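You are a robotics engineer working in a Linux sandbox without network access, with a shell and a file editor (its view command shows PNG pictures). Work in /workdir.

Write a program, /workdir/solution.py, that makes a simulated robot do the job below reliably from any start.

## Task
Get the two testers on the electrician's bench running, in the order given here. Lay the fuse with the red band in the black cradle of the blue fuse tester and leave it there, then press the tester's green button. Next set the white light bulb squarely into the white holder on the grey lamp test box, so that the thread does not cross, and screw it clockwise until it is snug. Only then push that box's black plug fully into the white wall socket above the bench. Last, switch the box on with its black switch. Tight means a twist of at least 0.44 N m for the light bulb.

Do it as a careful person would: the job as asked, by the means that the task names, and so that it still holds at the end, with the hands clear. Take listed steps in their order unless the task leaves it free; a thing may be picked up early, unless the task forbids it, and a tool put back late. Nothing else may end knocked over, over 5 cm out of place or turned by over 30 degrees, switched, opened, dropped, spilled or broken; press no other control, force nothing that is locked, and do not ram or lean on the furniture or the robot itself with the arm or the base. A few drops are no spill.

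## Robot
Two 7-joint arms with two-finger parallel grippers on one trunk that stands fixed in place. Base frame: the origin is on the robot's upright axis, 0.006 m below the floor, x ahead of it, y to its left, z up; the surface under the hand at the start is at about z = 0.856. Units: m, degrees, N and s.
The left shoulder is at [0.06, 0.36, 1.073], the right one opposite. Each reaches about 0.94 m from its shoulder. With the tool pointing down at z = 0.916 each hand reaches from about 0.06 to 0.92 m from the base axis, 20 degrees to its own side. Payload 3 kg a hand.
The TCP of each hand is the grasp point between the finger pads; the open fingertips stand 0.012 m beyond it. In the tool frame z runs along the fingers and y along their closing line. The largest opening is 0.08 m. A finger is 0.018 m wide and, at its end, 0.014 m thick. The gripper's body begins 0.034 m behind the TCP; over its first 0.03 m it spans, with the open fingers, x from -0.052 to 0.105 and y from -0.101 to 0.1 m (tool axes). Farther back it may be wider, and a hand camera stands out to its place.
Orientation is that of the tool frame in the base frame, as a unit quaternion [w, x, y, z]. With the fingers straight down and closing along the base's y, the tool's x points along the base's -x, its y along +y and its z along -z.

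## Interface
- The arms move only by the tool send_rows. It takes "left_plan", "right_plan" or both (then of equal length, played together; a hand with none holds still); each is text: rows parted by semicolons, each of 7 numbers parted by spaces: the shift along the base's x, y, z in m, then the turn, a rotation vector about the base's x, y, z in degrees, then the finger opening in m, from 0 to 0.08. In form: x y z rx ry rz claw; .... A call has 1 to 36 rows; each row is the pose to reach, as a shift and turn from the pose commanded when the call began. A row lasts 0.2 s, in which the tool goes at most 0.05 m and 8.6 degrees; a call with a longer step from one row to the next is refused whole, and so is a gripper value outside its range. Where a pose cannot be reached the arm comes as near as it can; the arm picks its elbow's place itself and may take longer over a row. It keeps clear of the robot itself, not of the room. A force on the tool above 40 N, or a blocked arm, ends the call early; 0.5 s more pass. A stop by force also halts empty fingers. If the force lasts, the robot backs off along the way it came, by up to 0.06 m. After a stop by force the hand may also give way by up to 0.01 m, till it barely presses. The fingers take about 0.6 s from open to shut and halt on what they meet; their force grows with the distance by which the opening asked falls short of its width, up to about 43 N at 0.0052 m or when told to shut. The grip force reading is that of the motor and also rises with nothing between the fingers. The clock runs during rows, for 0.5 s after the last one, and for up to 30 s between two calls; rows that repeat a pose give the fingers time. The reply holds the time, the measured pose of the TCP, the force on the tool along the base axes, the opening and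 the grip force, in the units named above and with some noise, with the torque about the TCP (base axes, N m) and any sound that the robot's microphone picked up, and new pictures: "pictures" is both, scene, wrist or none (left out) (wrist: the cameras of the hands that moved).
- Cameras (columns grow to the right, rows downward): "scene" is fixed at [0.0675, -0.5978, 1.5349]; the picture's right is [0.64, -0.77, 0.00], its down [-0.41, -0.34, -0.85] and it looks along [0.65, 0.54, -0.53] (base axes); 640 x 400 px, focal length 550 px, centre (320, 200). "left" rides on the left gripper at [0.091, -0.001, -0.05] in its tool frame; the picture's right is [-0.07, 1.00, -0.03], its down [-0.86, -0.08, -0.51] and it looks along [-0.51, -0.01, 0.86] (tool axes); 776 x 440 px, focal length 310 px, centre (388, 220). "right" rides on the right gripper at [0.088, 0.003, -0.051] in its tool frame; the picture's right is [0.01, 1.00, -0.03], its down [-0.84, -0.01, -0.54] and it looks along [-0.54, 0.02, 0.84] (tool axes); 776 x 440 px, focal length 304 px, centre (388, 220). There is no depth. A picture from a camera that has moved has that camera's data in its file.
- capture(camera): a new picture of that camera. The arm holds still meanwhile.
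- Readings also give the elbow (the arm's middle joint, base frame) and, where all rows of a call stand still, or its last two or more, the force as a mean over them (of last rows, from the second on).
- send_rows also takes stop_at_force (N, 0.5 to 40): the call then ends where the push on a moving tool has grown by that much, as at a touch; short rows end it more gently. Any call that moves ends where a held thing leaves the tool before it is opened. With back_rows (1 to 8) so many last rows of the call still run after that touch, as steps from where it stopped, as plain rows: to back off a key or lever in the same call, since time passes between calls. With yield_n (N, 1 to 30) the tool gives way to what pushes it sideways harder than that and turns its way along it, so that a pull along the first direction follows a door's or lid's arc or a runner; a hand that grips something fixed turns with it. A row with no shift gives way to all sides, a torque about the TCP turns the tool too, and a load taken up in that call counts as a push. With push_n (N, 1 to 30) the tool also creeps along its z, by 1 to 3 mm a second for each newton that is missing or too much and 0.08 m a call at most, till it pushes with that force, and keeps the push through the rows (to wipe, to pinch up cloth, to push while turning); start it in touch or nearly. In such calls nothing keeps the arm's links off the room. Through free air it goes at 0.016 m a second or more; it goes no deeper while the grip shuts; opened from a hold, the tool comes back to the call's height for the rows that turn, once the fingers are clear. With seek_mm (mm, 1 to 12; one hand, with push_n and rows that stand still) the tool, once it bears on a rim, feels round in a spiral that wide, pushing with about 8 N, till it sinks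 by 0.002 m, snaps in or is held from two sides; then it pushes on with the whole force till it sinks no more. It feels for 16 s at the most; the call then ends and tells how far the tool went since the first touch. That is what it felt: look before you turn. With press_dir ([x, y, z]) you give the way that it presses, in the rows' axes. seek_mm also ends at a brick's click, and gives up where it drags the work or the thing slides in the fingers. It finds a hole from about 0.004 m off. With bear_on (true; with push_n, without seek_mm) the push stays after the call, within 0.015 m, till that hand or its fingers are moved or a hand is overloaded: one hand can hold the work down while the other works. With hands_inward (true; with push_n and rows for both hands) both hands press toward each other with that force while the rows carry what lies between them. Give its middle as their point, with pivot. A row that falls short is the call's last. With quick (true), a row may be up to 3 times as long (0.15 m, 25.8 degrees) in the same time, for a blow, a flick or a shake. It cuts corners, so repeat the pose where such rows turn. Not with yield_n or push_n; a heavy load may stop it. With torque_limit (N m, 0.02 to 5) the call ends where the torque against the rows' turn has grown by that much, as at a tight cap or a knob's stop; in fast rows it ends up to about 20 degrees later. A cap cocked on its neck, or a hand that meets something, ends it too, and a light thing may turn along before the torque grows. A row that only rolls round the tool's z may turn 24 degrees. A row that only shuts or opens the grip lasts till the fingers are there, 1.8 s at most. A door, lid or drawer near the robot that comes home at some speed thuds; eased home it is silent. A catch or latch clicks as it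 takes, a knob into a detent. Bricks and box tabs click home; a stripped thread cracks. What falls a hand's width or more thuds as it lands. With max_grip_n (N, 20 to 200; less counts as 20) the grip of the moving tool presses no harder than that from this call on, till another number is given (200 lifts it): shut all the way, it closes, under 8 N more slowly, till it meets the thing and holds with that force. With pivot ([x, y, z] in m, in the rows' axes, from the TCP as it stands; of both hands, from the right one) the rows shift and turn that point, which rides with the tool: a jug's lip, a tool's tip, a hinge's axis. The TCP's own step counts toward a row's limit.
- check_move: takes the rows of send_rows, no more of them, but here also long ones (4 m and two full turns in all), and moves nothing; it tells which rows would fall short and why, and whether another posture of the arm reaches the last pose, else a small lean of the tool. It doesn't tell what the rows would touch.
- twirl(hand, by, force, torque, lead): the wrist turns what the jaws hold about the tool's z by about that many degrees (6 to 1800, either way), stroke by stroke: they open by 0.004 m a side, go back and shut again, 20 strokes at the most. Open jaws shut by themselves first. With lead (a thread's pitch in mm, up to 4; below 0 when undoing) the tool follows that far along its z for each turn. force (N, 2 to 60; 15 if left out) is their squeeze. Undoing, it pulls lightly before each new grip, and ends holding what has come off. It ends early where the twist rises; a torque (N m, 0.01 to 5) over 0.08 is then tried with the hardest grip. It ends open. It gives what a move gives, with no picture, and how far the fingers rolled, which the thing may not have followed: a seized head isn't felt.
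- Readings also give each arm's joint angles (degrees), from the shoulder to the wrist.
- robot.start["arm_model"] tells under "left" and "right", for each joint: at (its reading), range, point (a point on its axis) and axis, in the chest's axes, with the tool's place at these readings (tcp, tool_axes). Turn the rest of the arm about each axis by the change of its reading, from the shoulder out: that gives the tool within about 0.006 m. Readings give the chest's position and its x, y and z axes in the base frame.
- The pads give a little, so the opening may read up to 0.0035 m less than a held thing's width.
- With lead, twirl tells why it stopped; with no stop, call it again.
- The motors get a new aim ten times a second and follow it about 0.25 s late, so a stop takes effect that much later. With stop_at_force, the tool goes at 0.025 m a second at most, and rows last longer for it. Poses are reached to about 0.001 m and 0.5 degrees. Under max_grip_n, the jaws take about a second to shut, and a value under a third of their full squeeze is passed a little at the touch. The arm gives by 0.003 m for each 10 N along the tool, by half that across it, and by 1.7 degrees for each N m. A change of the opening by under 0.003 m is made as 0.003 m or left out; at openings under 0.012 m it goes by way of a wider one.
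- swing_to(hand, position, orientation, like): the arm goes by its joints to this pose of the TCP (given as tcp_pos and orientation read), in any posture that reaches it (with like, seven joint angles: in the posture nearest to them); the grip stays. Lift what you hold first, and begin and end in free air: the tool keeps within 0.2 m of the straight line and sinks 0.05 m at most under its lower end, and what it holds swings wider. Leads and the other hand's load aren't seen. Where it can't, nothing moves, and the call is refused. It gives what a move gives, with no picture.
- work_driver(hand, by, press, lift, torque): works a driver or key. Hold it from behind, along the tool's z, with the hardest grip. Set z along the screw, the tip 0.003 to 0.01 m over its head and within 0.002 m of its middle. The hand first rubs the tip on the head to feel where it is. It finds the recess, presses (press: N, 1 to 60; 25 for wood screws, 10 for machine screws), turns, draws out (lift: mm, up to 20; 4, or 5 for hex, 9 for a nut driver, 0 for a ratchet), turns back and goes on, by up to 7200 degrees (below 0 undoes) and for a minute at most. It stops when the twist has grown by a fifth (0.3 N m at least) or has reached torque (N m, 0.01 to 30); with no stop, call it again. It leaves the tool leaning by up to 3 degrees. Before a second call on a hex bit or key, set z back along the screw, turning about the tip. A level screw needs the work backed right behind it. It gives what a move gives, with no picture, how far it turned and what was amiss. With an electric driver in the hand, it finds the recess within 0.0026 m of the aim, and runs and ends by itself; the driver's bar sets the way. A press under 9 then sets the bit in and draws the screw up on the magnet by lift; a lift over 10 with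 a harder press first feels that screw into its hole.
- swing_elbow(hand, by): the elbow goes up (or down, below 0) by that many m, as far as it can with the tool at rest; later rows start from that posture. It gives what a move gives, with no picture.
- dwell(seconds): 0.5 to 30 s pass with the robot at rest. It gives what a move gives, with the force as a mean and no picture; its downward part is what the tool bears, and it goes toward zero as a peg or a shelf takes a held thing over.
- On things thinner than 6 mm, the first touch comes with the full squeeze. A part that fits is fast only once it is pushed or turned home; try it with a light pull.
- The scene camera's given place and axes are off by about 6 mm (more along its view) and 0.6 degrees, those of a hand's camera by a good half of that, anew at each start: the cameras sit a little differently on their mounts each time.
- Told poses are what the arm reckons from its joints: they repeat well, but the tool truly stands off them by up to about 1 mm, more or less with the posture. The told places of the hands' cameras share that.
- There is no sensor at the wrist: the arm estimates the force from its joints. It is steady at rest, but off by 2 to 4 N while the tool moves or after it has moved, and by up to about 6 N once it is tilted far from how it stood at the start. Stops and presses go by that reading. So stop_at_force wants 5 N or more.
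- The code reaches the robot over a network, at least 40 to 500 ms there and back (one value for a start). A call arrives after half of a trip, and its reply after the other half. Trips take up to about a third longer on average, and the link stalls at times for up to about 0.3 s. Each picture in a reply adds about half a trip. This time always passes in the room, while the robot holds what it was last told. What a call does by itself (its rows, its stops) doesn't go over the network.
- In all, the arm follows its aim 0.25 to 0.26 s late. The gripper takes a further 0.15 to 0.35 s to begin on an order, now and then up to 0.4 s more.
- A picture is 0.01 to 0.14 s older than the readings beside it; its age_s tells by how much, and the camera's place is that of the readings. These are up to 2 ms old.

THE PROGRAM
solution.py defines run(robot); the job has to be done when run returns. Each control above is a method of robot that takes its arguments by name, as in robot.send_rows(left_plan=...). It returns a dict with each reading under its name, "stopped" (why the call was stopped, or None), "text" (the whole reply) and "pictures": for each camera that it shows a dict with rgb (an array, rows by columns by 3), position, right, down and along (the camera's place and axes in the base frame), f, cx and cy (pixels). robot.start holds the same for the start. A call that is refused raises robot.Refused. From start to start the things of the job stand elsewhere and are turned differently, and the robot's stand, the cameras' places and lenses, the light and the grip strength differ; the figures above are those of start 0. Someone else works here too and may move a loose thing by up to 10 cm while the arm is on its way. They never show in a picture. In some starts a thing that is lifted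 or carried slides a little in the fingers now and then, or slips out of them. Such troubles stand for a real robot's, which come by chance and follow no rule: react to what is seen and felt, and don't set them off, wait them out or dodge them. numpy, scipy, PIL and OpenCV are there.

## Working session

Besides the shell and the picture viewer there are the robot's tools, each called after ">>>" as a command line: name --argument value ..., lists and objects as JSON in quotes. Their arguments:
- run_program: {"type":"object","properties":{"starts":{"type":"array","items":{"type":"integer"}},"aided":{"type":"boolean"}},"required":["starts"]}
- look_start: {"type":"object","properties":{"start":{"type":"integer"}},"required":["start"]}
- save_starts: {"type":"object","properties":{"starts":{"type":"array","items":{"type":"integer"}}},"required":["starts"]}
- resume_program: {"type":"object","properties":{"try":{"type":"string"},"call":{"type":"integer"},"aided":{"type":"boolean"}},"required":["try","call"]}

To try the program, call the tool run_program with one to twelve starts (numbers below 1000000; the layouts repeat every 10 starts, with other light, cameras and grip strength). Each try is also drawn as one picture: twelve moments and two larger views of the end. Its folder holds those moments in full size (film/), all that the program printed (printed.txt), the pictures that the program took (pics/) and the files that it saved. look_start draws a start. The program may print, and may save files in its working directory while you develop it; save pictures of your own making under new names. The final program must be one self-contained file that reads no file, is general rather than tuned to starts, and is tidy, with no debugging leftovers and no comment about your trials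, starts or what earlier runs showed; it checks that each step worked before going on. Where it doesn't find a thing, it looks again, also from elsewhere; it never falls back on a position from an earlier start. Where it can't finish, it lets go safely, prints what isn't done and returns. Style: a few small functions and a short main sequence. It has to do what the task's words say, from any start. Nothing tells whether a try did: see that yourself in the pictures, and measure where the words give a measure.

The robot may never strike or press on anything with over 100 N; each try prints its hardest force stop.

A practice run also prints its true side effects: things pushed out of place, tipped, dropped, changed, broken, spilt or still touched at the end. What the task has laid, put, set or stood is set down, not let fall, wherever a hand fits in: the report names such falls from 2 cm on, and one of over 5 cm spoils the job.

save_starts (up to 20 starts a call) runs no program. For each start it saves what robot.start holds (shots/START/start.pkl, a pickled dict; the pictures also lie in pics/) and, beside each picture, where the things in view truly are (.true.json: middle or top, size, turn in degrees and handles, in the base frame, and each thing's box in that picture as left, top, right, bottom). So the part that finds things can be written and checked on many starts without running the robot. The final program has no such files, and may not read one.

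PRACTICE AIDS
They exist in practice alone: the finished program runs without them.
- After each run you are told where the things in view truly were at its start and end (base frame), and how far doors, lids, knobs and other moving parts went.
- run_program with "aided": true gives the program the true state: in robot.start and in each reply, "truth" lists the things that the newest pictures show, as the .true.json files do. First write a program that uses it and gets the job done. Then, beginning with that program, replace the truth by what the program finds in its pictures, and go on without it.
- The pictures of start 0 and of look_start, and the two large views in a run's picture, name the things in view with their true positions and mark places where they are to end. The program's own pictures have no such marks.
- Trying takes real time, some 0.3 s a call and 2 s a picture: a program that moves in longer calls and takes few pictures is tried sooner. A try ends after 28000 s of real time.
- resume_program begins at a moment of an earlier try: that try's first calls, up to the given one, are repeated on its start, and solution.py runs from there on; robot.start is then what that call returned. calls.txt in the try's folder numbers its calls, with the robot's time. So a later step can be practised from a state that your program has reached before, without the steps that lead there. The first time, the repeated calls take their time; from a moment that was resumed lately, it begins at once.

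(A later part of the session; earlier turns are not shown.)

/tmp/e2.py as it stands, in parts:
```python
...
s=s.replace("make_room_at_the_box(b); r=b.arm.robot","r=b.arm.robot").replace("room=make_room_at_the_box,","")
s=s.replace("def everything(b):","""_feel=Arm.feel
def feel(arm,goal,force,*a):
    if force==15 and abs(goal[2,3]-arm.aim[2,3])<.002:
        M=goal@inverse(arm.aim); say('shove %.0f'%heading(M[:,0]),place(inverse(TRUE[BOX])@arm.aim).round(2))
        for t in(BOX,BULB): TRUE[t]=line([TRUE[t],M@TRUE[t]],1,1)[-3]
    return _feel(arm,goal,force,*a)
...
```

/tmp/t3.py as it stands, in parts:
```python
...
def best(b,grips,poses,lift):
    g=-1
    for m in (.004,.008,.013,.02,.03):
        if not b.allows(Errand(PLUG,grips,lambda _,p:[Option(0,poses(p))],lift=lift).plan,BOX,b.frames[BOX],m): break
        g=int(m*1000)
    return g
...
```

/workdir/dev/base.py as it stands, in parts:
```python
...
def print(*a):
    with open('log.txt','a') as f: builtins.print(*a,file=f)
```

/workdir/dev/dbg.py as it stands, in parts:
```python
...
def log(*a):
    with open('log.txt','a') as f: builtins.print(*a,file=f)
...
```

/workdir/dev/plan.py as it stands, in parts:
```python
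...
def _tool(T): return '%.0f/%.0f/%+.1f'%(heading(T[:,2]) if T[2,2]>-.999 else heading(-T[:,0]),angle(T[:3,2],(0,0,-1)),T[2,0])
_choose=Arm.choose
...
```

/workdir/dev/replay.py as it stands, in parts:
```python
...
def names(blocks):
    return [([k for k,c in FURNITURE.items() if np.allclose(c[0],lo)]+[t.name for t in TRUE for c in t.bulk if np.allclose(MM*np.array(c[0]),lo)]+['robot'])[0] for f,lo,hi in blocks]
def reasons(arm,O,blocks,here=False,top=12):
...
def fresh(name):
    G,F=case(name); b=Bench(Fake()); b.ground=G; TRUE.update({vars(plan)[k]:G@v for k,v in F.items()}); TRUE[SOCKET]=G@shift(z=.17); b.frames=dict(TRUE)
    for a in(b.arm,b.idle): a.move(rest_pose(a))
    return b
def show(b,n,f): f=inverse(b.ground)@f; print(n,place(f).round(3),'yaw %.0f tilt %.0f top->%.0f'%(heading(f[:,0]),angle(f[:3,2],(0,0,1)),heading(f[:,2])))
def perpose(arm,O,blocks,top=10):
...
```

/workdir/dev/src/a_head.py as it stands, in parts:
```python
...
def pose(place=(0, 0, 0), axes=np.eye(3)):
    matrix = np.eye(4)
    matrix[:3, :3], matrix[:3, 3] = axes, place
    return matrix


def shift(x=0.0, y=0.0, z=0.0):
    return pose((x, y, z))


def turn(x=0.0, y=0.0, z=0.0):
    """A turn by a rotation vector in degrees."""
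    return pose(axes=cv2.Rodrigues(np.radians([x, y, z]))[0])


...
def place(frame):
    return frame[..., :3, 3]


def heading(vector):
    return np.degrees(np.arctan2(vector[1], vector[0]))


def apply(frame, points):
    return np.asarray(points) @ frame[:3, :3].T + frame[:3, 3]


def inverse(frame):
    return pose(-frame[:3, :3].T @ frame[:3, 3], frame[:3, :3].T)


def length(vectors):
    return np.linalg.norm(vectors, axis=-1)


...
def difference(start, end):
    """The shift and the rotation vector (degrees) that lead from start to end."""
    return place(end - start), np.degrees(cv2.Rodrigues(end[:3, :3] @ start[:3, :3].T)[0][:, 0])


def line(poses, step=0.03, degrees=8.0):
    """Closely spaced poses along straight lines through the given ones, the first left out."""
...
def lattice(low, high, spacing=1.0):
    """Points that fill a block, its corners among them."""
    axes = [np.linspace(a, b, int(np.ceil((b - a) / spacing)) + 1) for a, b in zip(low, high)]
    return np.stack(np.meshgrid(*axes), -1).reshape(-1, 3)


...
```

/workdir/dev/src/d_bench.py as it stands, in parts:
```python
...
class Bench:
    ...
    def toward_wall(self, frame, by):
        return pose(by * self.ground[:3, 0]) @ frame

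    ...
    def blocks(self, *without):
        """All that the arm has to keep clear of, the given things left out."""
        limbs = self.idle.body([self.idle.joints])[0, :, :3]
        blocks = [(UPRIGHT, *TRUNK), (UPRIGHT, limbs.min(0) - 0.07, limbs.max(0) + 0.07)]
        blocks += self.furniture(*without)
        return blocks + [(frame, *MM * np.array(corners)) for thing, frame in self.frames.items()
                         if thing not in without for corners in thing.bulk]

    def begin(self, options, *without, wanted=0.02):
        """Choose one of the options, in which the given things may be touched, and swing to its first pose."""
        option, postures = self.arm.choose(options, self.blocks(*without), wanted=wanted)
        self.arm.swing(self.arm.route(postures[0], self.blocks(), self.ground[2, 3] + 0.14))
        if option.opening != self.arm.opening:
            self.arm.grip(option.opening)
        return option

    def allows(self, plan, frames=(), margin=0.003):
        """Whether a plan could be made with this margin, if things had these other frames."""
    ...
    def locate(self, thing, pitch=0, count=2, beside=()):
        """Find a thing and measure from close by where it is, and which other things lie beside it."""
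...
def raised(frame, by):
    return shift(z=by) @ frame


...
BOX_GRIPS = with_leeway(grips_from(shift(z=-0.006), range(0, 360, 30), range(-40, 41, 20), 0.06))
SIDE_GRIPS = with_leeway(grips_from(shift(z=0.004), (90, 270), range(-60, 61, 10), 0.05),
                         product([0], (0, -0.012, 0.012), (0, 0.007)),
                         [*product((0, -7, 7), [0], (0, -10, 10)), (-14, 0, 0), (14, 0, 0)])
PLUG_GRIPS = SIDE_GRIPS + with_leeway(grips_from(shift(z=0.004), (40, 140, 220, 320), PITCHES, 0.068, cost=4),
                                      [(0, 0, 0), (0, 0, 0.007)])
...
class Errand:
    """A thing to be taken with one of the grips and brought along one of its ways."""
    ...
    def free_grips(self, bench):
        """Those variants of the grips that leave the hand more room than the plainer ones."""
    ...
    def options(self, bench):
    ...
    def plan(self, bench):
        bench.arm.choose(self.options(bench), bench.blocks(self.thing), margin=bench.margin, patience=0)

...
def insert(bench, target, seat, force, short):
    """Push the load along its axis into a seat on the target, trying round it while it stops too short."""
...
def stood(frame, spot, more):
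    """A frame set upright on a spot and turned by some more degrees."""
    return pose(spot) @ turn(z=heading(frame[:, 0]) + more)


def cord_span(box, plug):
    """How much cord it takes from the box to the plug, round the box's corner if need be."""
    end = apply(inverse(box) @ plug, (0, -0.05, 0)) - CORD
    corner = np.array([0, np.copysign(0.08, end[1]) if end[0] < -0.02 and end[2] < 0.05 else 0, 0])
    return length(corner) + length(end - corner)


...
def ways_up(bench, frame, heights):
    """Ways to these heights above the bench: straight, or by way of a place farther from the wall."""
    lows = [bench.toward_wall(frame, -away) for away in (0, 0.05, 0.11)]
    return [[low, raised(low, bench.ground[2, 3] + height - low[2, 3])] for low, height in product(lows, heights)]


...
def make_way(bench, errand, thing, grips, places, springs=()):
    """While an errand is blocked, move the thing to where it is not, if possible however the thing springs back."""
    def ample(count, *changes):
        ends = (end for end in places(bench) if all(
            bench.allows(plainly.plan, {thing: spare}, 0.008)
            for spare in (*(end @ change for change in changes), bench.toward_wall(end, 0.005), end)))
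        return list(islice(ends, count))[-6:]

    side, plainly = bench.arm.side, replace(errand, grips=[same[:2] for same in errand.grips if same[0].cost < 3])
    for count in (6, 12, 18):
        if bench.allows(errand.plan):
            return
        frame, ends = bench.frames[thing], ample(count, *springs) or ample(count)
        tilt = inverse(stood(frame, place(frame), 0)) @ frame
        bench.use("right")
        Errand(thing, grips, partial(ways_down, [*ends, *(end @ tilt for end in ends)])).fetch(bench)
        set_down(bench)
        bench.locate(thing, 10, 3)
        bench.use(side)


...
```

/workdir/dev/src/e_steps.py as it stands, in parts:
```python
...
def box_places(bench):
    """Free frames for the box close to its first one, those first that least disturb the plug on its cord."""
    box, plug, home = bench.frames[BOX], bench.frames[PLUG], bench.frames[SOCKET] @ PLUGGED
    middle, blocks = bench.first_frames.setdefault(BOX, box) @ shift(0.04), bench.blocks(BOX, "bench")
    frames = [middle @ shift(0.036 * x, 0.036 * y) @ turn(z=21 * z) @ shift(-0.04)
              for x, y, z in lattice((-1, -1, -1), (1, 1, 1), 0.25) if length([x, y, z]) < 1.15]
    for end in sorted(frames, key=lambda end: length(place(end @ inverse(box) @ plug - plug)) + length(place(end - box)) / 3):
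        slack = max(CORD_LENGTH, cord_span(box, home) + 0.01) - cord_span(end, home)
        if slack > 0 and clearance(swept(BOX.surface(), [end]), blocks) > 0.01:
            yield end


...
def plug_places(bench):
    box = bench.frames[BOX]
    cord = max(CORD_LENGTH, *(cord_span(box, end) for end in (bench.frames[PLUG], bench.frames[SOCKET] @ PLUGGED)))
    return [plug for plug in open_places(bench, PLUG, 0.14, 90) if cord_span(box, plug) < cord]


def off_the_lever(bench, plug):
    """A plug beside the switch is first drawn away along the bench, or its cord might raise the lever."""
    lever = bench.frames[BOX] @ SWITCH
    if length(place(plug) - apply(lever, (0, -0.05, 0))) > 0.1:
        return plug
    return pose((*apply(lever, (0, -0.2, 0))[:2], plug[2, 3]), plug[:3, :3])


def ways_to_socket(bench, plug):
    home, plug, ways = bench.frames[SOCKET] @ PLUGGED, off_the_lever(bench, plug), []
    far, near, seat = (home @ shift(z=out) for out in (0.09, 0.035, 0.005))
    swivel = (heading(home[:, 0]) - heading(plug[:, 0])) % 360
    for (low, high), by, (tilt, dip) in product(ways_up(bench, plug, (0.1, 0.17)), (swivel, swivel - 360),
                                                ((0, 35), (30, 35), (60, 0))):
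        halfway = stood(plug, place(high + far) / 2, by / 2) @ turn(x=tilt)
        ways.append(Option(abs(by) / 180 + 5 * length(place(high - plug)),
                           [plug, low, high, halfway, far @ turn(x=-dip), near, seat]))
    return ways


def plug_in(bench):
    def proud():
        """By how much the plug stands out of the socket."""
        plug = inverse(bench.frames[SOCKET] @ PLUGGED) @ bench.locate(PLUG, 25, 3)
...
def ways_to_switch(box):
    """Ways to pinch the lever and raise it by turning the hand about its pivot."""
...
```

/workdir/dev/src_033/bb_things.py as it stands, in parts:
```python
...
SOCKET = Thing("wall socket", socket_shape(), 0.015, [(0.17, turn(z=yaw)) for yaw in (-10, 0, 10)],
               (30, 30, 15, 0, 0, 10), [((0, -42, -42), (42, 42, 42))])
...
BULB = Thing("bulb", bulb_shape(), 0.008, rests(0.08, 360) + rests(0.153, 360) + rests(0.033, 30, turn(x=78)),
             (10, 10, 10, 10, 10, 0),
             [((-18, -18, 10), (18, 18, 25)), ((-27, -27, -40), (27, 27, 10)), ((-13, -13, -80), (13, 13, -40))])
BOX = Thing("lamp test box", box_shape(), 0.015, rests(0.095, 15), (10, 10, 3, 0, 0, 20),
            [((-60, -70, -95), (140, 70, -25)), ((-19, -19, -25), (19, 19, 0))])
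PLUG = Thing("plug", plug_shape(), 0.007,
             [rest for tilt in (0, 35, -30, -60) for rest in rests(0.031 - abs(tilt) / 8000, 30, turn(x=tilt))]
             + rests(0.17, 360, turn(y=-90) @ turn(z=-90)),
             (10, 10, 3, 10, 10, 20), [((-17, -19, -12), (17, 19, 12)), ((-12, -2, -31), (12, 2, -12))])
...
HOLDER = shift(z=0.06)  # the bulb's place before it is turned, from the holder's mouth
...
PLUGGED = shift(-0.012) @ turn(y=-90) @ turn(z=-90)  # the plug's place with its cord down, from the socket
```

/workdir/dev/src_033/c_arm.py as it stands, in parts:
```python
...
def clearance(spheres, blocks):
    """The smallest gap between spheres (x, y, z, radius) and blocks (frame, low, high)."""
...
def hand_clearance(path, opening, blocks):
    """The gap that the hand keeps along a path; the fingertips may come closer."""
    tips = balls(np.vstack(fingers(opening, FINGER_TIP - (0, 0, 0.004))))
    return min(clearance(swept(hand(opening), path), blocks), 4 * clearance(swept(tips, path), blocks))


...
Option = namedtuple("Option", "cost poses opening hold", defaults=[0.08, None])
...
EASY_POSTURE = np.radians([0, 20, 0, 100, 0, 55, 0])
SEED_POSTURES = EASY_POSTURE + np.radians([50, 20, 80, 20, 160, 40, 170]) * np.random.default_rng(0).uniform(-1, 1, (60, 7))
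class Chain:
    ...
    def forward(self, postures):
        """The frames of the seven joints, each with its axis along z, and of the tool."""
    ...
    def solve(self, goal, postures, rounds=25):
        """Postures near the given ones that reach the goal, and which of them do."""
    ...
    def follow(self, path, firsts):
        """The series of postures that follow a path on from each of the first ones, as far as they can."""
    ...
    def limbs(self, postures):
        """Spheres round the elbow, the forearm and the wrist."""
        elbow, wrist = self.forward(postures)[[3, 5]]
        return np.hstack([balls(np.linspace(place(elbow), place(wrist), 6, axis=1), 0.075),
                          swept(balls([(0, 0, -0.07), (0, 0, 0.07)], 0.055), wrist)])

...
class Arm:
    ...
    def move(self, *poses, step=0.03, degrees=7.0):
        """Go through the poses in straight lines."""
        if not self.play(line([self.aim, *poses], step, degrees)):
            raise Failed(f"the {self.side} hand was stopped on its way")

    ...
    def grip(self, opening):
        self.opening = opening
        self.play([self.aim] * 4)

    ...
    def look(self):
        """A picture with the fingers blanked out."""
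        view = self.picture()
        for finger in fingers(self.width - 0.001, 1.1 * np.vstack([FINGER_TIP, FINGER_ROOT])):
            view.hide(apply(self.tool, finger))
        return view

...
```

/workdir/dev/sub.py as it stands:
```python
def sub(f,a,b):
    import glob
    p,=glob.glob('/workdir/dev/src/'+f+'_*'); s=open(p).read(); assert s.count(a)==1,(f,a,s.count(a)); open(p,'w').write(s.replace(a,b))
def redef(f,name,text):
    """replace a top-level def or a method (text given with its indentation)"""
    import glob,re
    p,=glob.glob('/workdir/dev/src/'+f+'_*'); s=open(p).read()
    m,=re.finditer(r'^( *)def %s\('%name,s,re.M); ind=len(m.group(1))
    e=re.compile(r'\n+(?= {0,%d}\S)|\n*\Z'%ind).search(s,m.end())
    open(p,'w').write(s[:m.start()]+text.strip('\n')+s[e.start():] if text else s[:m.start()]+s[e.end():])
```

```bash
cd /workdir && cat > /tmp/x4.py <<'E'
import sys; sys.path.insert(0,'/workdir/dev')
from replay import *
for n in ('2','12'):
    b=fresh(n); print(place(b.ground),heading(b.ground[:,0]))
    b.frames[BULB]=b.frames[BOX]@HOLDER; e=Errand(PLUG,SIDE_GRIPS,ways_to_socket,1); G=list(e.free_grips(b)); O=list(e.options(b)); print(n,len(G),len(O))
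    bl=b.blocks(PLUG); N=names(bl); home=b.frames[SOCKET]@PLUGGED; seen=set()
    for g in G:
        k=plan._tool(home@g.hold)
        if k in seen: continue
        seen.add(k); out=[]
        for T in (g.poses[1],home@shift(z=.005)@g.hold,home@shift(z=.035)@g.hold):
            S,ok=b.arm.chain.solve(T,SEED_POSTURES); c=np.array([[clearance(b.arm.chain.limbs([s]),[x]) for x in bl] for s in S[ok]]); h=[hand_clearance([T],.05,[x]) for x in bl]
            out.append('hand %.0f %s '%(1000*min(h),N[np.argmin(h)][:6])+('limb %.0f %s'%(1000*c.min(1).max(),N[c[c.min(1).argmax()].argmin()][:6]) if ok.any() else 'unreach'))
        print(plan._tool(g.poses[1]),k,out)
E
python3 /tmp/x4.py | cut -c1-250
```

```text
[ 0.8611 -0.5379  0.848 ] -6.000000000000001
2 28 1008
115/31/+0.5 -6/60/-0.9 ['hand 21 back w unreach', 'hand 30 bulb limb 117 bulb', 'hand 15 bulb limb 121 bulb']
129/20/+0.3 -6/70/-0.9 ['hand 27 back w unreach', 'hand 14 bulb limb 101 bulb', 'hand 1 bulb limb 100 parts ']
129/10/+0.2 -6/80/-1.0 ['hand 46 back w limb 95 side w', 'hand 4 bulb unreach', 'hand -12 bulb unreach']
-51/0/-0.0 -6/90/-1.0 ['hand 55 bench limb 111 bulb', 'hand -3 bulb unreach', 'hand -15 bulb unreach']
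-51/10/-0.2 -6/100/-1.0 ['hand 53 bench limb 103 side w', 'hand -3 bulb limb 42 bulb', 'hand -26 bulb limb 62 bulb']
-51/20/-0.3 -6/110/-0.9 ['hand 47 bench limb 84 parts ', 'hand -39 lamp t limb 26 bulb', 'hand -32 lamp t limb 36 lamp t']
-51/30/-0.5 -6/120/-0.9 ['hand 27 bench limb 53 parts ', 'hand -47 lamp t limb -0 lamp t', 'hand -51 lamp t limb -2 lamp t']
-51/40/-0.6 -6/130/-0.8 ['hand 7 bench limb 21 parts ', 'hand -48 bench limb -30 lamp t', 'hand -48 bench limb -32 lamp t']
-43/60/+0.9 -6/150/+0.5 ['hand 11 bench limb 78 parts ', 'hand -107 bench limb -81 lamp t', 'hand -107 bench limb -79 lamp t']
-51/50/+0.8 -6/140/+0.6 ['hand 24 bench limb 74 wall s', 'hand -81 bench limb -43 lamp t', 'hand -81 bench limb -43 lamp t']
-51/40/+0.6 -6/130/+0.8 ['hand 36 bench limb 21 parts ', 'hand -48 bench limb -23 parts ', 'hand -49 lamp t limb -26 lamp t']
-51/30/+0.5 -6/120/+0.9 ['hand 48 bench limb 53 parts ', 'hand -47 lamp t limb 3 lamp t', 'hand -51 lamp t limb 1 lamp t']
-51/20/+0.3 -6/110/+0.9 ['hand 51 bench limb 84 parts ', 'hand -39 lamp t limb 35 lamp t', 'hand -32 lamp t limb 36 lamp t']
-51/10/+0.2 -6/100/+1.0 ['hand 53 bench limb 104 side w', 'hand -14 lamp t limb 45 bulb', 'hand -26 bulb limb 62 bulb']
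129/0/-0.0 -6/90/+1.0 ['hand 53 back w limb 111 side w', 'hand -24 bulb unreach', 'hand -27 bulb unreach']
129/10/-0.2 -6/80/+1.0 ['hand 45 back w limb 94 side w', 'hand -25 bulb unreach', 'hand -22 bulb unreach']
129/20/-0.3 -6/70/+0.9 ['hand 27 back w unreach', 'hand -25 bulb limb 101 bulb', 'hand -19 bulb limb 108 bulb']
115/31/-0.5 -6/60/+0.9 ['hand 21 back w unreach', 'hand -15 bulb limb 118 bulb', 'hand -8 bulb limb 121 bulb']
[ 0.8611 -0.5379  0.841 ] -6.000000000000001
12 28 1008
115/31/+0.5 -6/60/-0.9 ['hand 21 back w unreach', 'hand 30 bulb limb 117 bulb', 'hand 15 bulb limb 120 bulb']
129/20/+0.3 -6/70/-0.9 ['hand 27 back w unreach', 'hand 14 bulb limb 101 bulb', 'hand 1 bulb limb 98 parts ']
129/10/+0.2 -6/80/-1.0 ['hand 46 back w limb 95 side w', 'hand 4 bulb unreach', 'hand -12 bulb unreach']
-51/0/-0.0 -6/90/-1.0 ['hand 55 bench limb 111 bulb', 'hand -3 bulb unreach', 'hand -14 bulb unreach']
-51/10/-0.2 -6/100/-1.0 ['hand 53 bench limb 103 bulb', 'hand -3 bulb limb 42 bulb', 'hand -26 bulb limb 61 bulb']
-51/20/-0.3 -6/110/-0.9 ['hand 47 bench limb 84 parts ', 'hand -39 lamp t limb 27 bulb', 'hand -32 lamp t limb 36 lamp t']
-51/30/-0.5 -6/120/-0.9 ['hand 27 bench limb 53 parts ', 'hand -47 lamp t limb -0 lamp t', 'hand -51 lamp t limb -2 lamp t']
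-51/40/-0.6 -6/130/-0.8 ['hand 7 bench limb 22 parts ', 'hand -48 bench limb -30 lamp t', 'hand -48 bench limb -32 lamp t']
-43/60/+0.9 -6/150/+0.5 ['hand 11 bench limb 80 bulb', 'hand -107 bench limb -81 lamp t', 'hand -107 bench limb -79 lamp t']
-51/50/+0.8 -6/140/+0.6 ['hand 24 bench limb 74 wall s', 'hand -81 bench limb -43 lamp t', 'hand -81 bench limb -43 lamp t']
-51/40/+0.6 -6/130/+0.8 ['hand 36 bench limb 22 parts ', 'hand -48 bench limb -22 parts ', 'hand -49 lamp t limb -26 lamp t']
-51/30/+0.5 -6/120/+0.9 ['hand 48 bench limb 53 parts ', 'hand -47 lamp t limb 3 lamp t', 'hand -51 lamp t limb 1 lamp t']
-51/20/+0.3 -6/110/+0.9 ['hand 51 bench limb 84 parts ', 'hand -39 lamp t limb 35 lamp t', 'hand -32 lamp t limb 36 lamp t']
-51/10/+0.2 -6/100/+1.0 ['hand 53 bench limb 103 side w', 'hand -14 lamp t limb 44 bulb', 'hand -26 bulb limb 62 bulb']
129/0/-0.0 -6/90/+1.0 ['hand 53 back w limb 111 side w', 'hand -24 bulb unreach', 'hand -27 bulb unreach']
129/10/-0.2 -6/80/+1.0 ['hand 45 back w limb 94 side w', 'hand -25 bulb unreach', 'hand -22 bulb unreach']
129/20/-0.3 -6/70/+0.9 ['hand 27 back w unreach', 'hand -25 bulb limb 101 bulb', 'hand -19 bulb limb 106 parts ']
115/31/-0.5 -6/60/+0.9 ['hand 21 back w unreach', 'hand -15 bulb limb 118 bulb', 'hand -8 bulb limb 121 bulb']
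```

```bash
cd /workdir && cat > /tmp/e4.py <<'E'
import sys; sys.path.insert(0,'/workdir/dev')
from sub import *
sub('d','lows = [bench.toward_wall(frame, -away) for','lows = [raised(bench.toward_wall(frame, -away), away / 3) for')
redef('e','ways_to_socket','''
def ways_to_socket(bench, plug):
    """The plug is turned either way round: first about the upright and then toward the wall, or all in one."""
    home, plug, ways = bench.frames[SOCKET] @ PLUGGED, off_the_lever(bench, plug), []
    far, near, seat = (home @ shift(z=out) for out in (0.09, 0.035, 0.005))
    swivel, spin = (heading(home[:, 0]) - heading(plug[:, 0])) % 360, difference(plug, home)[1]
    for (low, high), back in product(ways_up(bench, plug, (0.1, 0.17)), (0, 180)):
        swivelled = stood(plug, place(high + far) / 2, swivel / 2 - back)
        spun, above = (turn(*spin * (0.5 - back / length(spin))) @ plug)[:3, :3], raised(near @ shift(z=0.02), 0.04)
        for turns in ([swivelled, far @ turn(x=-35)], [swivelled @ turn(x=30), far @ turn(x=-35)],
                      [pose(place(swivelled), spun), far], [pose(place(above), spun), above]):
            ways.append(Option(abs(swivel / 2 - back) / 90 + 5 * length(place(high - plug)),
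                               [plug, low, high, *turns, near, seat]))
    return ways
''')
sub('e','''for x, y, z in lattice((-1, -1, -1), (1, 1, 1), 0.25) if length([x, y, z]) < 1.15]''','''for x, y, z in lattice((-1, -1, -1), (1, 1, 1), 0.34) if length([x, y, z / 2]) < 1.15]''')
E
python3 /tmp/e4.py; dev/pp all 8 28 7 17
```

```text
BAD 8 all box(-0.17,0.04,10) plug(-0.03,0.18,115) bulb(-0.26,0.40,2) [c0.0 -22/0/-0.0>-29/0/-0.0 gap35 o60 n4 0s] slid [-0.014  0.01 ] -7 [c1.9 0/30/-0.5>-50/30/-0.5 gap22 o80 n8 4s] FAILED: the right hand finds no clear way calls 112 105s
BAD 28 all box(-0.17,0.04,10) plug(-0.03,0.18,115) bulb(-0.26,0.40,2) [c0.0 -22/0/-0.0>-29/0/-0.0 gap35 o60 n4 0s] slid [-0.014  0.01 ] -7 [c1.9 0/30/-0.5>-50/30/-0.5 gap22 o80 n8 4s] FAILED: the right hand finds no clear way calls 112 107s
BAD 7 all box(-0.07,0.28,-122) plug(-0.03,0.07,-18) bulb(-0.25,0.37,-5) [c3.4 90/60/-0.9>-20/60/-0.9 gap12 o80 n8 1s] FAILED: the right hand finds no clear way calls 97 65s
BAD 17 all box(-0.07,0.28,-122) plug(-0.03,0.07,-18) bulb(-0.25,0.37,-5) [c3.0 90/60/-0.9>-40/60/-0.9 gap12 o80 n8 1s] FAILED: the right hand finds no clear way calls 97 79s
```

```bash
cd /workdir && cat > /tmp/x4.py <<'E'
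import sys; sys.path.insert(0,'/workdir/dev')
from replay import *
for d in ((-.035,.015,-12),(-.038,.006,-7)):
    b=fresh('8'); B=b.frames[BOX]@shift(.04); B=pose(b.ground[:3,:3]@(d[0],d[1],0))@B@turn(z=d[2])@shift(-.04); b.frames[BOX]=B
    b.frames[BULB]=b.frames[BOX]@HOLDER; e=Errand(PLUG,PLUG_GRIPS,ways_to_socket,1); G=list(e.free_grips(b)); O=list(e.options(b)); print(d,len(G),len(O),b.allows(plan_socket_and_switch,{},.006),b.allows(e.plan))
    perpose(b.arm,O,b.blocks(PLUG),top=5); reasons(b.arm,O,b.blocks(PLUG),top=5)
E
cat > /tmp/x5.py <<'E'
import sys; sys.path.insert(0,'/workdir/dev')
from replay import *
b=fresh('7'); b.frames[BULB]=b.frames[BOX]@HOLDER
plainly=Errand(PLUG,[s[:2] for s in SIDE_GRIPS],ways_to_socket,1); P=plug_places(b); print(len(P))
ends=list(islice((p for p in P if b.allows(plainly.plan,{PLUG:p},.008)),8))
for p in ends: show(b,str([b.allows(plainly.plan,{PLUG:p@c},.008) for c in [shift(z=-0.006) @ turn(x=-45), turn(z=8), turn(z=-8)]]),p)
e=Errand(PLUG,PLUG_GRIPS,partial(ways_down,ends)); G=list(e.free_grips(b)); O=list(e.options(b)); print(7,len(G),len(O)); perpose(b.arm,O,b.blocks(PLUG),top=8);reasons(b.arm,O,b.blocks(PLUG),top=5)
E
python3 /tmp/x4.py >/tmp/o1 & python3 /tmp/x5.py > /tmp/o2; wait; cat /tmp/o1 /tmp/o2 | cut -c1-250
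```

```text
(-0.035, 0.015, -12) 6 288 True False
  c5.6 2/42/+0.6>-2/50/-0.8 limbs -30 10 ['15', '15', '15', '15', '19', '12', '12', '17', '18']
  c4.8 12/41/+0.6>-2/50/-0.8 limbs 15 10 ['12', '13', '13', '13', '12', '12', '10', '17', '18']
  c5.8 5/51/+0.8>-2/40/-0.6 limbs 46 22 ['4lamp t', '4lamp t', '14', '14', '14', '26', '14', '17', '17']
  c3.2 23/40/+0.6>-2/50/-0.8 limbs 4 17 ['2lamp t', '4lamp t', '9', '8', '8', '10', '9', '17', '18']
  c4.9 36/31/+0.5>-2/60/-0.9 limbs -30 104 ['3lamp t', '4lamp t', '5', '1lamp t', '2drawer', '2drawer', '4', '17', '20']
  12/41/+0.6>-2/50/-0.8 {'hand bulb -3': 5, 'no 0/13 limb bulb -62 gap 6': 1, 'no 0/13 limb bulb -59 gap 10': 1, 'hand bulb 2': 1, 'lost6': 1}
  5/51/+0.8>-2/40/-0.6 {'no 0/13 limb bulb -54 gap 4': 2, 'hand bulb -3': 1, 'no 0/13 limb bulb -58 gap 4': 1, 'lost7': 1, 'hand bulb 0': 1}
  2/42/+0.6>-2/50/-0.8 {'hand bulb 2': 3, 'no 0/15 limb bulb -44 gap 12': 1}
  23/40/+0.6>-2/50/-0.8 {'hand bulb -4': 5, 'hand drawer cabinet -2': 2, 'hand bulb -3': 1, 'hand bulb -2': 1, 'hand lamp test box 2': 1}
  36/31/+0.5>-2/60/-0.9 {'hand lamp test box 1': 2, 'hand bulb -4': 2, 'hand drawer cabinet -4': 2, 'hand back wall -2': 1, 'hand drawer cabinet 1': 1}
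(-0.038, 0.006, -7) 10 480 True False
  c5.8 5/51/+0.8>-2/40/-0.6 limbs 57 18 ['9', '9', '18', '18', '18', '19', '11', '7', '7']
  c4.1 12/41/+0.6>-2/50/-0.8 limbs 30 7 ['9', '11', '15', '14', '14', '20', '8', '6', '8']
  c4.9 2/42/+0.6>-2/50/-0.8 limbs -20 7 ['14', '14', '20', '18', '19', '19', '9', '6', '8']
  c4.7 14/50/+0.8>-2/40/-0.6 limbs 47 18 ['5', '5', '13', '13', '13', '21', '8', '7', '10']
  c3.2 23/40/+0.6>-2/50/-0.8 limbs 13 7 ['4lamp t', '4lamp t', '11', '10', '10', '15', '7', '6', '8']
  5/51/+0.8>-2/40/-0.6 {'hand bulb -2': 4, 'hand back wall 1': 1, 'no 0/13 limb bulb -46 gap 7': 1, 'no 0/13 limb bulb -41 gap 6': 1, 'lost7': 1}
  23/40/+0.6>-2/50/-0.8 {'hand drawer cabinet -2': 2, 'no 0/12 limb bulb -63 gap 4': 2, 'no 0/27 limb drawer cabinet -63 gap 4': 1, 'hand bulb -3': 1, 'hand bulb -1': 1}
  2/42/+0.6>-2/50/-0.8 {'lost6': 2, 'no 0/15 limb bulb -30 gap 6': 2, 'hand drawer cabinet -4': 1, 'no 0/15 limb bulb -36 gap 6': 1, 'hand bulb -3': 1}
  14/50/+0.8>-2/40/-0.6 {'hand bulb -1': 3, 'no 0/10 limb bulb -55 gap 4': 2, 'hand back wall -1': 1, 'no 0/10 limb bulb -66 gap 5': 1, 'hand wall socket -0': 1}
  12/41/+0.6>-2/50/-0.8 {'hand bulb -0': 3, 'no 0/13 limb bulb -58 gap 6': 2, 'lost6': 2, 'hand bulb 1': 2, 'no 0/13 limb bulb -54 gap 6': 2}
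144
[False, True, True] [-0.113 -0.024  0.031] yaw -18 tilt 0 top->0
[False, False, True] [-0.086 -0.024  0.031] yaw -18 tilt 0 top->0
[False, True, True] [-0.113  0.006  0.031] yaw -18 tilt 0 top->0
[False, True, True] [-0.139  0.006  0.031] yaw -18 tilt 0 top->0
[False, True, True] [-0.113 -0.024  0.031] yaw 12 tilt 0 top->0
[False, True, True] [-0.113 -0.024  0.031] yaw -48 tilt 0 top->0
[False, False, True] [-0.086 -0.053  0.031] yaw -18 tilt 0 top->0
[False, True, True] [-0.086 -0.024  0.031] yaw -48 tilt 0 top->0
7 1 48
  c4.5 61/61/+0.9>77/60/+0.9 limbs 32 15 ['5', '5', '5', '5', '5', '22']
  c5.5 61/61/+0.9>107/60/+0.9 limbs 32 -1000 ['5', '5', '5', '5', '5', '22']
  c5.8 61/61/+0.9>47/60/+0.9 limbs 32 18 ['5', '5', '5', '5', '5', '22']
  61/61/+0.9>77/60/+0.9 {'OK 29/38 limb parts bin 16 gap 5': 10, 'OK 29/38 limb parts bin 15 gap 5': 7, 'OK 33/38 limb parts bin 22 gap 5': 2, 'OK 33/38 limb parts bin 20 gap 5': 2, 'OK 36/38 limb parts bin 22 gap 5': 1}
  61/61/+0.9>47/60/+0.9 {'OK 29/38 limb parts bin 18 gap 5': 5, 'OK 26/38 limb parts bin 10 gap 5': 5}
  61/61/+0.9>107/60/+0.9 {'lost5': 4, 'hand wall socket 2': 1}
```

```bash
cd /workdir && cat > /tmp/e4.py <<'E'
import sys; sys.path.insert(0,'/workdir/dev')
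from sub import *
sub('d','ample(count, *springs) or ample(count)','ample(count, *springs) + ample(count)')
sub('e','[pose(place(above), spun), above]','[raised(pose(place(swivelled), spun), 0.07), above]')
E
python3 /tmp/e4.py; python3 /tmp/x4.py | cut -c1-250 & dev/pp all 8; wait
```

```text
(-0.035, 0.015, -12) 6 288 True False
  c5.0 12/41/+0.6>-2/50/-0.8 limbs 15 10 ['12', '13', '13', '6', '6', '8', '18', '17', '18']
  c6.0 5/51/+0.8>-2/40/-0.6 limbs 46 22 ['4lamp t', '4lamp t', '14', '12', '10', '4wall s', '6', '17', '17']
  c5.9 2/42/+0.6>-2/50/-0.8 limbs -30 10 ['15', '15', '15', '2bulb', '2bulb', '11', '16', '17', '18']
  c4.9 36/31/+0.5>-2/60/-0.9 limbs -30 104 ['3lamp t', '4lamp t', '5', '1lamp t', '2drawer', '2drawer', '4', '17', '20']
  c2.9 23/40/+0.6>-2/50/-0.8 limbs 4 17 ['2lamp t', '4lamp t', '9', '8', '8', '-2bulb', '2bulb', '17', '18']
  5/51/+0.8>-2/40/-0.6 {'hand bulb -3': 1, 'lost7': 1}
  23/40/+0.6>-2/50/-0.8 {'hand bulb -4': 2, 'hand drawer cabinet -2': 1, 'hand bulb -2': 1}
  12/41/+0.6>-2/50/-0.8 {'hand bulb -3': 3, 'lost6': 1}
  2/42/+0.6>-2/50/-0.8 {'hand bulb 2': 1}
  36/31/+0.5>-2/60/-0.9 {'hand back wall -2': 1, 'hand lamp test box 1': 1, 'hand bulb -4': 1, 'hand drawer cabinet -4': 1}
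(-0.038, 0.006, -7) 10 480 True False
  c5.0 12/41/+0.6>-2/50/-0.8 limbs 27 1 ['13', '13', '13', '11', '11', '8', '15', '6', '8']
  c5.9 2/42/+0.6>-2/50/-0.8 limbs -23 1 ['15', '15', '15', '10', '10', '11', '15', '6', '8']
  c6.0 5/51/+0.8>-2/40/-0.6 limbs 57 18 ['9', '9', '18', '12', '10', '4wall s', '6', '6', '7']
  c3.4 23/40/+0.6>-2/50/-0.8 limbs 13 7 ['4lamp t', '4lamp t', '11', '5', '5', '15', '19', '6', '8']
  c4.9 14/50/+0.8>-2/40/-0.6 limbs 47 18 ['5', '5', '13', '4', '6', '-0drawer', '18', '7', '10']
  23/40/+0.6>-2/50/-0.8 {'hand drawer cabinet -2': 1, 'no 0/27 limb drawer cabinet -63 gap 4': 1, 'hand bulb -3': 1, 'no 0/26 limb drawer cabinet -11 gap 4': 1, 'hand drawer cabinet 2': 1}
  14/50/+0.8>-2/40/-0.6 {'hand bulb -1': 3, 'hand back wall -1': 1, 'hand bulb -4': 1, 'hand wall socket -0': 1, 'hand drawer cabinet -0': 1}
  5/51/+0.8>-2/40/-0.6 {'hand bulb -2': 3, 'hand back wall 1': 1, 'lost7': 1}
  12/41/+0.6>-2/50/-0.8 {'hand bulb -0': 2, 'lost6': 2, 'hand bulb -1': 1, 'hand bulb -3': 1, 'hand bulb 1': 1}
  2/42/+0.6>-2/50/-0.8 {'lost6': 2, 'hand drawer cabinet -4': 1, 'hand bulb -3': 1}
BAD 8 all box(-0.17,0.04,10) plug(-0.03,0.18,115) bulb(-0.26,0.40,2) [c0.0 -22/0/-0.0>-29/0/-0.0 gap35 o60 n4 0s] slid [-0.014  0.01 ] -7 [c1.9 0/30/-0.5>-50/30/-0.5 gap22 o80 n8 4s] FAILED: the right hand finds no clear way calls 112 99s
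```

```bash
cd /workdir && cat > /tmp/x6.py <<'E'
import sys; sys.path.insert(0,'/workdir/dev')
from replay import *
r=np.random.default_rng(int(sys.argv[1]))
d=((-.035,.015,-12),(-.038,.006,-7))[int(sys.argv[1])]
b=fresh('8'); B=b.frames[BOX]@shift(.04); B=pose(b.ground[:3,:3]@(d[0],d[1],0))@B@turn(z=d[2])@shift(-.04); b.frames[BOX]=B
b.frames[BULB]=b.frames[BOX]@HOLDER; e=Errand(PLUG,PLUG_GRIPS,ways_to_socket,1); bl=b.blocks(PLUG); N=names(bl)
g=[g for g in e.free_grips(b) if plan._tool(g.poses[1]).startswith('12/41')][-1]
home=b.frames[SOCKET]@PLUGGED; lifted=raised(g.poses[1],.012); plug=lifted@inverse(g.hold); spin=difference(plug,home)[1]
S,ok=b.arm.chain.solve(lifted,SEED_POSTURES); S=[s for s in S[ok] if clearance(b.arm.chain.limbs([s]),bl)>.003]; print(len(S),np.degrees(S[:4]).round())
def ev(x,back):
    P=[lifted]+[pose(apply(b.ground,v[:3]),(turn(*spin*v[3]*5*(1-back/length(spin)))@plug)[:3,:3])@g.hold for v in x]+[home@shift(z=.035)@g.hold]
    path=line(P); h=hand_clearance(path,.05,bl); Q=b.arm.chain.follow(path,S)
    return min(h,.3-max(cord_span(B,p@inverse(g.hold)) for p in path),max([clearance(b.arm.chain.limbs(q),bl)/2 for q in Q],default=-1))
for back in (0,360):
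    x=np.array([[-.13,.18,.08,0],[-.12,.1,.22,0],[-.07,0,.22,.1],[-.07,0,.21,.2]]); best=ev(x,back); print(back,best)
    if best<-.5: continue
    for i in range(500):
        y=x+r.normal(0,.015,x.shape)*(r.random(x.shape)<.3); v=ev(y,back)
        if v>best: x,best=y,v
    print(best,x.round(3))
E
python3 /tmp/x6.py 0 >/tmp/o1 & python3 /tmp/x6.py 1 > /tmp/o2; wait; cat /tmp/o1 /tmp/o2 | cut -c1-250
```

```text
0 []
0 -1
360 -1
0 []
0 -1
360 -1
```

```bash
cd /workdir && cat > /tmp/x7.py <<'E'
import sys; sys.path.insert(0,'/workdir/dev')
from replay import *
for d in ((0,0,0),(-.035,.015,-12),(-.038,.006,-7),(-.04,-.01,0)):
    b=fresh('8'); B=b.frames[BOX]@shift(.04); B=pose(b.ground[:3,:3]@(d[0],d[1],0))@B@turn(z=d[2])@shift(-.04); b.frames[BOX]=B
    b.frames[BULB]=b.frames[BOX]@HOLDER; e=Errand(PLUG,PLUG_GRIPS,ways_to_socket,1); bl=b.blocks(PLUG); N=names(bl); show(b,str(d),b.frames[BULB]); seen=set()
    for g in list(e.free_grips(b))[::-1]:
        if plan._tool(g.poses[1]) in seen: continue
        seen.add(plan._tool(g.poses[1]))
        S,ok=b.arm.chain.solve(g.poses[1],SEED_POSTURES); S=S[ok]; c=np.array([[clearance(b.arm.chain.limbs([s]),[x]) for x in bl] for s in S]); i=c.min(1).argmax()
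        print('  ',plan._tool(g.poses[1]),'limb %.0f %s'%(1000*c[i].min(),N[c[i].argmin()]),np.degrees(S[i]).round(),'wrist',apply(inverse(b.ground),b.arm.chain.limbs([S[i]])[0,5,:3]).round(2),'elbow',apply(inverse(b.ground),b.arm.chain.limbs([S[i]])[0,0,:3]).round(2))
print(place(b.ground)); c=b.arm.chain; F=c.forward([EASY_POSTURE])[:,0]; print([(inverse(F[7])@f)[:3,3].round(3) for f in F[3:7]])
E
python3 /tmp/x7.py
```

```text
(0, 0, 0) [-0.17   0.042  0.156] yaw 10 tilt 0 top->0
   36/31/-0.5 limb -8 bulb [ 35.  75. -63.  61.  93.  60. -46.] wrist [-0.17  0.17  0.2 ] elbow [-0.56  0.21  0.26]
   12/41/+0.6 limb 27 lamp test box [ 40.  70. -54.  71.  92.  34. 109.] wrist [-0.2   0.21  0.16] elbow [-0.58  0.24  0.28]
   23/40/+0.6 limb 23 lamp test box [ 36.  67. -49.  70.  90.  39. 115.] wrist [-0.2   0.19  0.18] elbow [-0.57  0.22  0.29]
(-0.035, 0.015, -12) [-0.206  0.065  0.156] yaw -2 tilt 0 top->0
   36/31/+0.5 limb -58 bulb [ -24.   59.   39.   75.  -23.   29. -186.] wrist [-0.2   0.1   0.18] elbow [-0.55  0.01  0.32]
   2/42/+0.6 limb -32 bulb [  15.   55.  -11.   78.   18.    6. -203.] wrist [-0.22  0.19  0.14] elbow [-0.56  0.15  0.33]
   12/41/+0.6 limb -50 bulb [ -14.   58.   24.   75.  -38.   12. -174.] wrist [-0.2   0.12  0.14] elbow [-0.55  0.05  0.32]
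   23/40/+0.6 limb -3 bulb [ 37.  64. -48.  74.  91.  38. 112.] wrist [-0.2   0.19  0.18] elbow [-0.58  0.22  0.31]
   5/51/+0.8 limb 18 lamp test box [ 31.  63. -30.  70.  90.   8. 106.] wrist [-0.21  0.24  0.14] elbow [-0.57  0.21  0.3 ]
(-0.038, 0.006, -7) [-0.209  0.053  0.156] yaw 3 tilt 0 top->0
   12/40/-0.6 limb 11 lamp test box [ 38.  69. -50.  70.  86.  32. -49.] wrist [-0.2   0.21  0.16] elbow [-0.57  0.23  0.28]
   36/31/+0.5 limb -56 bulb [ -24.   60.   39.   75.  -24.   29. -186.] wrist [-0.2   0.1   0.17] elbow [-0.55  0.01  0.32]
   2/42/+0.6 limb -19 bulb [  15.   55.  -11.   78.   18.    6. -203.] wrist [-0.22  0.19  0.14] elbow [-0.56  0.15  0.33]
   12/41/+0.6 limb -38 bulb [   3.   54.    5.   78.    9.    8. -205.] wrist [-0.21  0.17  0.15] elbow [-0.55  0.11  0.34]
   23/40/+0.6 limb 12 bulb [ 37.  64. -48.  74.  91.  38. 112.] wrist [-0.2   0.19  0.18] elbow [-0.58  0.22  0.31]
   5/51/+0.8 limb 33 lamp test box [ 31.  63. -30.  70.  90.   8. 106.] wrist [-0.21  0.24  0.14] elbow [-0.57  0.21  0.3 ]
   14/50/+0.8 limb 24 lamp test box [ 25.  60. -23.  70.  91.  13.  98.] wrist [-0.21  0.22  0.15] elbow [-0.56  0.19  0.31]
(-0.04, -0.01, 0) [-0.21   0.032  0.156] yaw 10 tilt 0 top->0
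   12/40/-0.6 limb 29 lamp test box [ 38.  68. -50.  71.  85.  32. -49.] wrist [-0.2   0.21  0.17] elbow [-0.58  0.23  0.29]
   23/40/-0.6 limb 22 lamp test box [ 36.  65. -48.  73.  91.  37. -58.] wrist [-0.2   0.19  0.17] elbow [-0.57  0.22  0.3 ]
   36/31/-0.5 limb -5 bulb [ 35.  75. -63.  61.  93.  60. -46.] wrist [-0.17  0.17  0.2 ] elbow [-0.56  0.21  0.26]
   37/30/+0.5 limb -5 bulb [ 37.  74. -64.  65.  93.  61. 113.] wrist [-0.18  0.17  0.2 ] elbow [-0.56  0.22  0.27]
   12/41/+0.6 limb -21 bulb [   1.   52.    6.   82.    8.    6. -205.] wrist [-0.23  0.16  0.15] elbow [-0.56  0.1   0.35]
   23/40/+0.6 limb 27 lamp test box [ 37.  64. -48.  74.  91.  38. 112.] wrist [-0.2   0.19  0.18] elbow [-0.58  0.22  0.31]
   5/51/+0.8 limb 36 bench [ 31.  63. -30.  70.  90.   8. 106.] wrist [-0.21  0.24  0.14] elbow [-0.57  0.21  0.3 ]
   14/50/+0.8 limb 44 bench [ 25.  60. -23.  70.  91.  13.  98.] wrist [-0.21  0.22  0.15] elbow [-0.56  0.19  0.31]
   23/50/+0.8 limb 31 lamp test box [ 23.  58. -23.  71.  91.  22.  96.] wrist [-0.2   0.2   0.17] elbow [-0.56  0.18  0.32]
[ 0.911  -0.4666  0.855 ]
[array([ 0.45, -0.  , -0.36]), array([ 0.088,  0.   , -0.207]), array([ 0.088,  0.   , -0.207]), array([-0. , -0. , -0.1])]
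```

```bash
cd /workdir && cat > /tmp/x8.py <<'E'
import sys; sys.path.insert(0,'/workdir/dev')
from replay import *
SE=EASY_POSTURE + np.radians([50, 20, 80, 20, 160, 40, 170]) * np.random.default_rng(1).uniform(-1, 1, (200, 7))
b=fresh('8'); B0=b.frames[BOX]; P0=b.frames[PLUG]; home=b.frames[SOCKET]@PLUGGED
@cache
def limbs(*T):
    S,ok=b.arm.chain.solve(np.reshape(T,(4,4)),SE); return b.arm.chain.limbs(S[ok]) if ok.any() else []
def lc(T,bl): return max([clearance(l,bl) for l in limbs(*T.flat)],default=-1)
R=[]
for d in product((-.044,-.03,-.015),(-.015,0,.015,.03),eval(sys.argv[1])):
    if length(d[:2])>.047: continue
    B=pose(b.ground[:3,:3]@(d[0],d[1],0))@B0@shift(.04)@turn(z=d[2])@shift(-.04); b.frames[BOX]=B; b.frames[PLUG]=home; b.frames[BULB]=B@HOLDER
    try: o,q=plan._choose(b.arm,ways_to_switch(B),b.blocks(),margin=0); sw=hand_clearance(line([o.poses[0],*o.poses]),o.opening,b.blocks())
    except Blocked: sw=-.001
    b.frames[PLUG]=P0; e=Errand(PLUG,SIDE_GRIPS,ways_to_socket,1); bl=b.blocks(PLUG); best=(-1,)
    for g in e.free_grips(b):
        E=[home@shift(z=z)@g.hold for z in (.03,.005)]
        v=[hand_clearance(g.poses,.05,bl),hand_clearance(E,.05,bl)]
        if min(v)>best[0]:
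            v+=[lc(g.poses[1],bl)/2,lc(E[1],bl)/2]
            if min(v)>best[0]: best=(min(v),plan._tool(g.poses[1]),(np.array(v)*1000).round())
    R.append((best[0],d,round(sw*1000),best[1:]))
for r in sorted(R,key=lambda e:-e[0])[:12]: print(*r[1:])
E
python3 /tmp/x8.py "(0,-14)" >/tmp/o1 & python3 /tmp/x8.py "(-7,-21)" > /tmp/o2; wait; cat /tmp/o1 /tmp/o2 | cut -c1-250
```

```text
(-0.044, 0, -14) 17 ('14/50/+0.8', array([15., 11., 11.,  9.]))
(-0.044, -0.015, -14) 17 ('14/51/+0.7', array([16.,  9., 21., 14.]))
(-0.044, 0.015, -14) 17 ('5/51/+0.8', array([ 9., 21.,  8., 11.]))
(-0.044, 0, 0) 9 ('14/50/+0.8', array([ 7.,  9., 16.,  8.]))
(-0.03, 0, -14) 17 ('14/51/+0.7', array([10.,  6., 12.,  9.]))
(-0.03, 0.015, -14) 17 ('5/51/+0.8', array([ 5., 18.,  7., 12.]))
(-0.03, 0.015, 0) 2 ('23/40/+0.6', array([ 6., 14.,  5.,  4.]))
(-0.044, 0.015, 0) 9 ('12/41/+0.6', array([ 7., 19.,  7.,  4.]))
(-0.015, 0.015, -14) 6 ('12/41/+0.6', array([ 9., 17.,  3., 11.]))
(-0.015, -0.015, 0) 0 ('12/41/-0.6', array([ 6.,  3., 19.,  8.]))
(-0.015, 0, -14) 11 ('14/51/+0.7', array([10.,  3., 12., 12.]))
(-0.03, -0.015, 0) 9 ('23/40/-0.6', array([10.,  2., 15.,  2.]))
(-0.044, -0.015, -21) 17 ('14/51/+0.7', array([14., 12., 16., 14.]))
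(-0.044, 0, -21) 17 ('5/51/+0.8', array([14., 14., 10., 10.]))
(-0.044, 0, -7) 17 ('14/50/+0.8', array([ 9., 12., 15.,  8.]))
(-0.03, 0, -21) 17 ('14/51/+0.7', array([ 9.,  6.,  7., 10.]))
(-0.044, -0.015, -7) 14 ('14/50/+0.8', array([ 8.,  5., 24., 13.]))
(-0.044, 0.015, -21) 17 ('5/51/+0.8', array([ 5., 26.,  6., 17.]))
(-0.015, 0, -21) 17 ('14/51/+0.7', array([ 6.,  4.,  7., 13.]))
(-0.044, 0.015, -7) 13 ('14/50/+0.8', array([ 4., 20.,  7., 10.]))
(-0.03, 0, -7) 15 ('14/50/+0.8', array([ 4.,  3., 15.,  9.]))
(-0.015, 0.015, -7) 7 ('23/40/+0.6', array([ 4., 15.,  2.,  9.]))
(-0.015, -0.015, -7) 9 ('12/41/-0.6', array([ 5.,  1., 15.,  7.]))
(-0.03, 0.015, -21) 17 ('12/41/+0.6', array([15., 21.,  1., 10.]))
```

```bash
cd /workdir && cat > dev/x_slide.py <<'E'

def experiment(bench):
    box=bench.locate(BOX); bench.locate(PLUG,10,3); arm=bench.arm
    def at(x,y,a): return pose(bench.ground[:3,:3]@(x,y,0))@box@shift(.04)@turn(z=a)@shift(-.04)
    way = bench.begin(Errand(BOX, BOX_GRIPS, lambda *_: [Option(0, [at(-.04,0,-14)])], 1, lift=0).options(bench), BOX)
    arm.feel(way.poses[1], 9); arm.grip(0); log('## gripped',SPY.n)
    for d in [(0,0,0),(-.01,0,-3.5),(-.02,0,-7),(-.03,0,-10.5),(-.04,0,-14),(-.04,-.02,-14),(-.06,-.02,-14),(-.09,-.02,-14),(-.09,0.03,-30),(-.09,0.06,-50)]:
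        arm.move(raised(at(*d)@way.hold,.001),step=.002,degrees=1); arm.robot.capture(camera='scene'); arm.look(); t=TRUTH['lamp test box plug']; u=TRUTH['lamp test box']
        log('##',d,'plug',apply(inverse(bench.ground),t['centre']).round(3),t['yaw'],t.get('tilt'),'box',apply(inverse(bench.ground),u['centre']).round(3),u['yaw'])
STEPS=[find_the_bench,experiment]
E
dev/mk dev/x_slide.py
```

```text
(no output)
```

>>> run_program --starts '[8]' --aided true

```text
start 8: the program ran to its end; ended at 158 s after 96 calls; force stops 0; side effects: lamp tester tipped; lamp tester on the floor; lamp tester plug on the floor; rubble was pushed out of place; stud offcut was pushed out of place; picture: runs/033_start8/film.png
truly, at the start (base frame, m): red fuse middle [0.394, 0.106, 0.864], turned -7.0 degrees; fuse cradle top [0.51, 0.194, 0.897], turned -90.0 degrees; fuse test button middle [0.595, 0.148, 0.901], slid to -0.0 (shut 0.0, open 0.004); lamp test box middle [0.782, -0.413, 0.903], turned 8.0 degrees; lamp test box plug middle [0.891, -0.282, 0.877], turned 113.0 degrees; lamp test box socket middle [0.922, -0.467, 1.025], turned -92.0 degrees; pins drawer middle [0.846, -0.064, 1.377], slid to 0.0253 (shut 0.0, open 0.128); couplers drawer middle [0.85, 0.036, 1.247], slid to 0.0251 (shut 0.0, open 0.128)
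truly, at the end (base frame, m): red fuse middle [0.394, 0.106, 0.864], turned -7.0 degrees; fuse cradle top [0.51, 0.194, 0.897], turned -90.0 degrees; fuse test button middle [0.595, 0.148, 0.901], slid to -0.0 (shut 0.0, open 0.004); lamp test box socket middle [0.922, -0.467, 1.025], turned -92.0 degrees; double socket plate middle [0.43, -0.355, 0.873], turned -100.0 degrees; double socket plate middle [0.427, -0.348, 0.86], turned -97.0 degrees; double socket plate middle [0.522, -0.352, 0.869], turned -93.0 degrees; cable connector middle [0.454, -0.585, 0.865], turned -2.0 degrees; double socket plate middle [0.523, -0.351, 0.86], turned -94.0 degrees; voltage pen middle [0.537, 0.414, 0.864], turned -82.0 degrees; cable connector middle [0.43, -0.628, 0.865], turned 97.0 degrees; cable connector middle [0.495, -0.589, 0.865], turned -61.0 degrees
truly, parts that move: fuse test button slides from 0 (shut) to 4 (open) mm: -0 at the start, -0 to -0 on the way, -0 at the end; pins drawer slides from 0 (shut) to 128 (open) mm: 25.3 at the start, 25.3 to 25.3 on the way, 25.3 at the end; couplers drawer slides from 0 (shut) to 128 (open) mm: 25.1 at the start, 25.1 to 25.1 on the way, 25.1 at the end; lamp test switch turns from 0 (shut) to 50 (open) degrees: -0 at the start, -0 to -0 on the way, -0 at the end; lock rings drawer slides from 0 (shut) to 128 (open) mm: 25.3 at the start, 25.3 to 25.3 on the way, 25.3 at the end; markers drawer slides from 0 (shut) to 128 (open) mm: 25.4 at the start, 25.4 to 25.4 on the way, 25.4 at the end; crimps drawer slides from 0 (shut) to 128 (open) mm: 0 at the start, 0 to 0 on the way, 0 at the end; saddles drawer slides from 0 (shut) to 128 (open) mm: -0 at the start, -0 to -0 on the way, -0 at the end
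```

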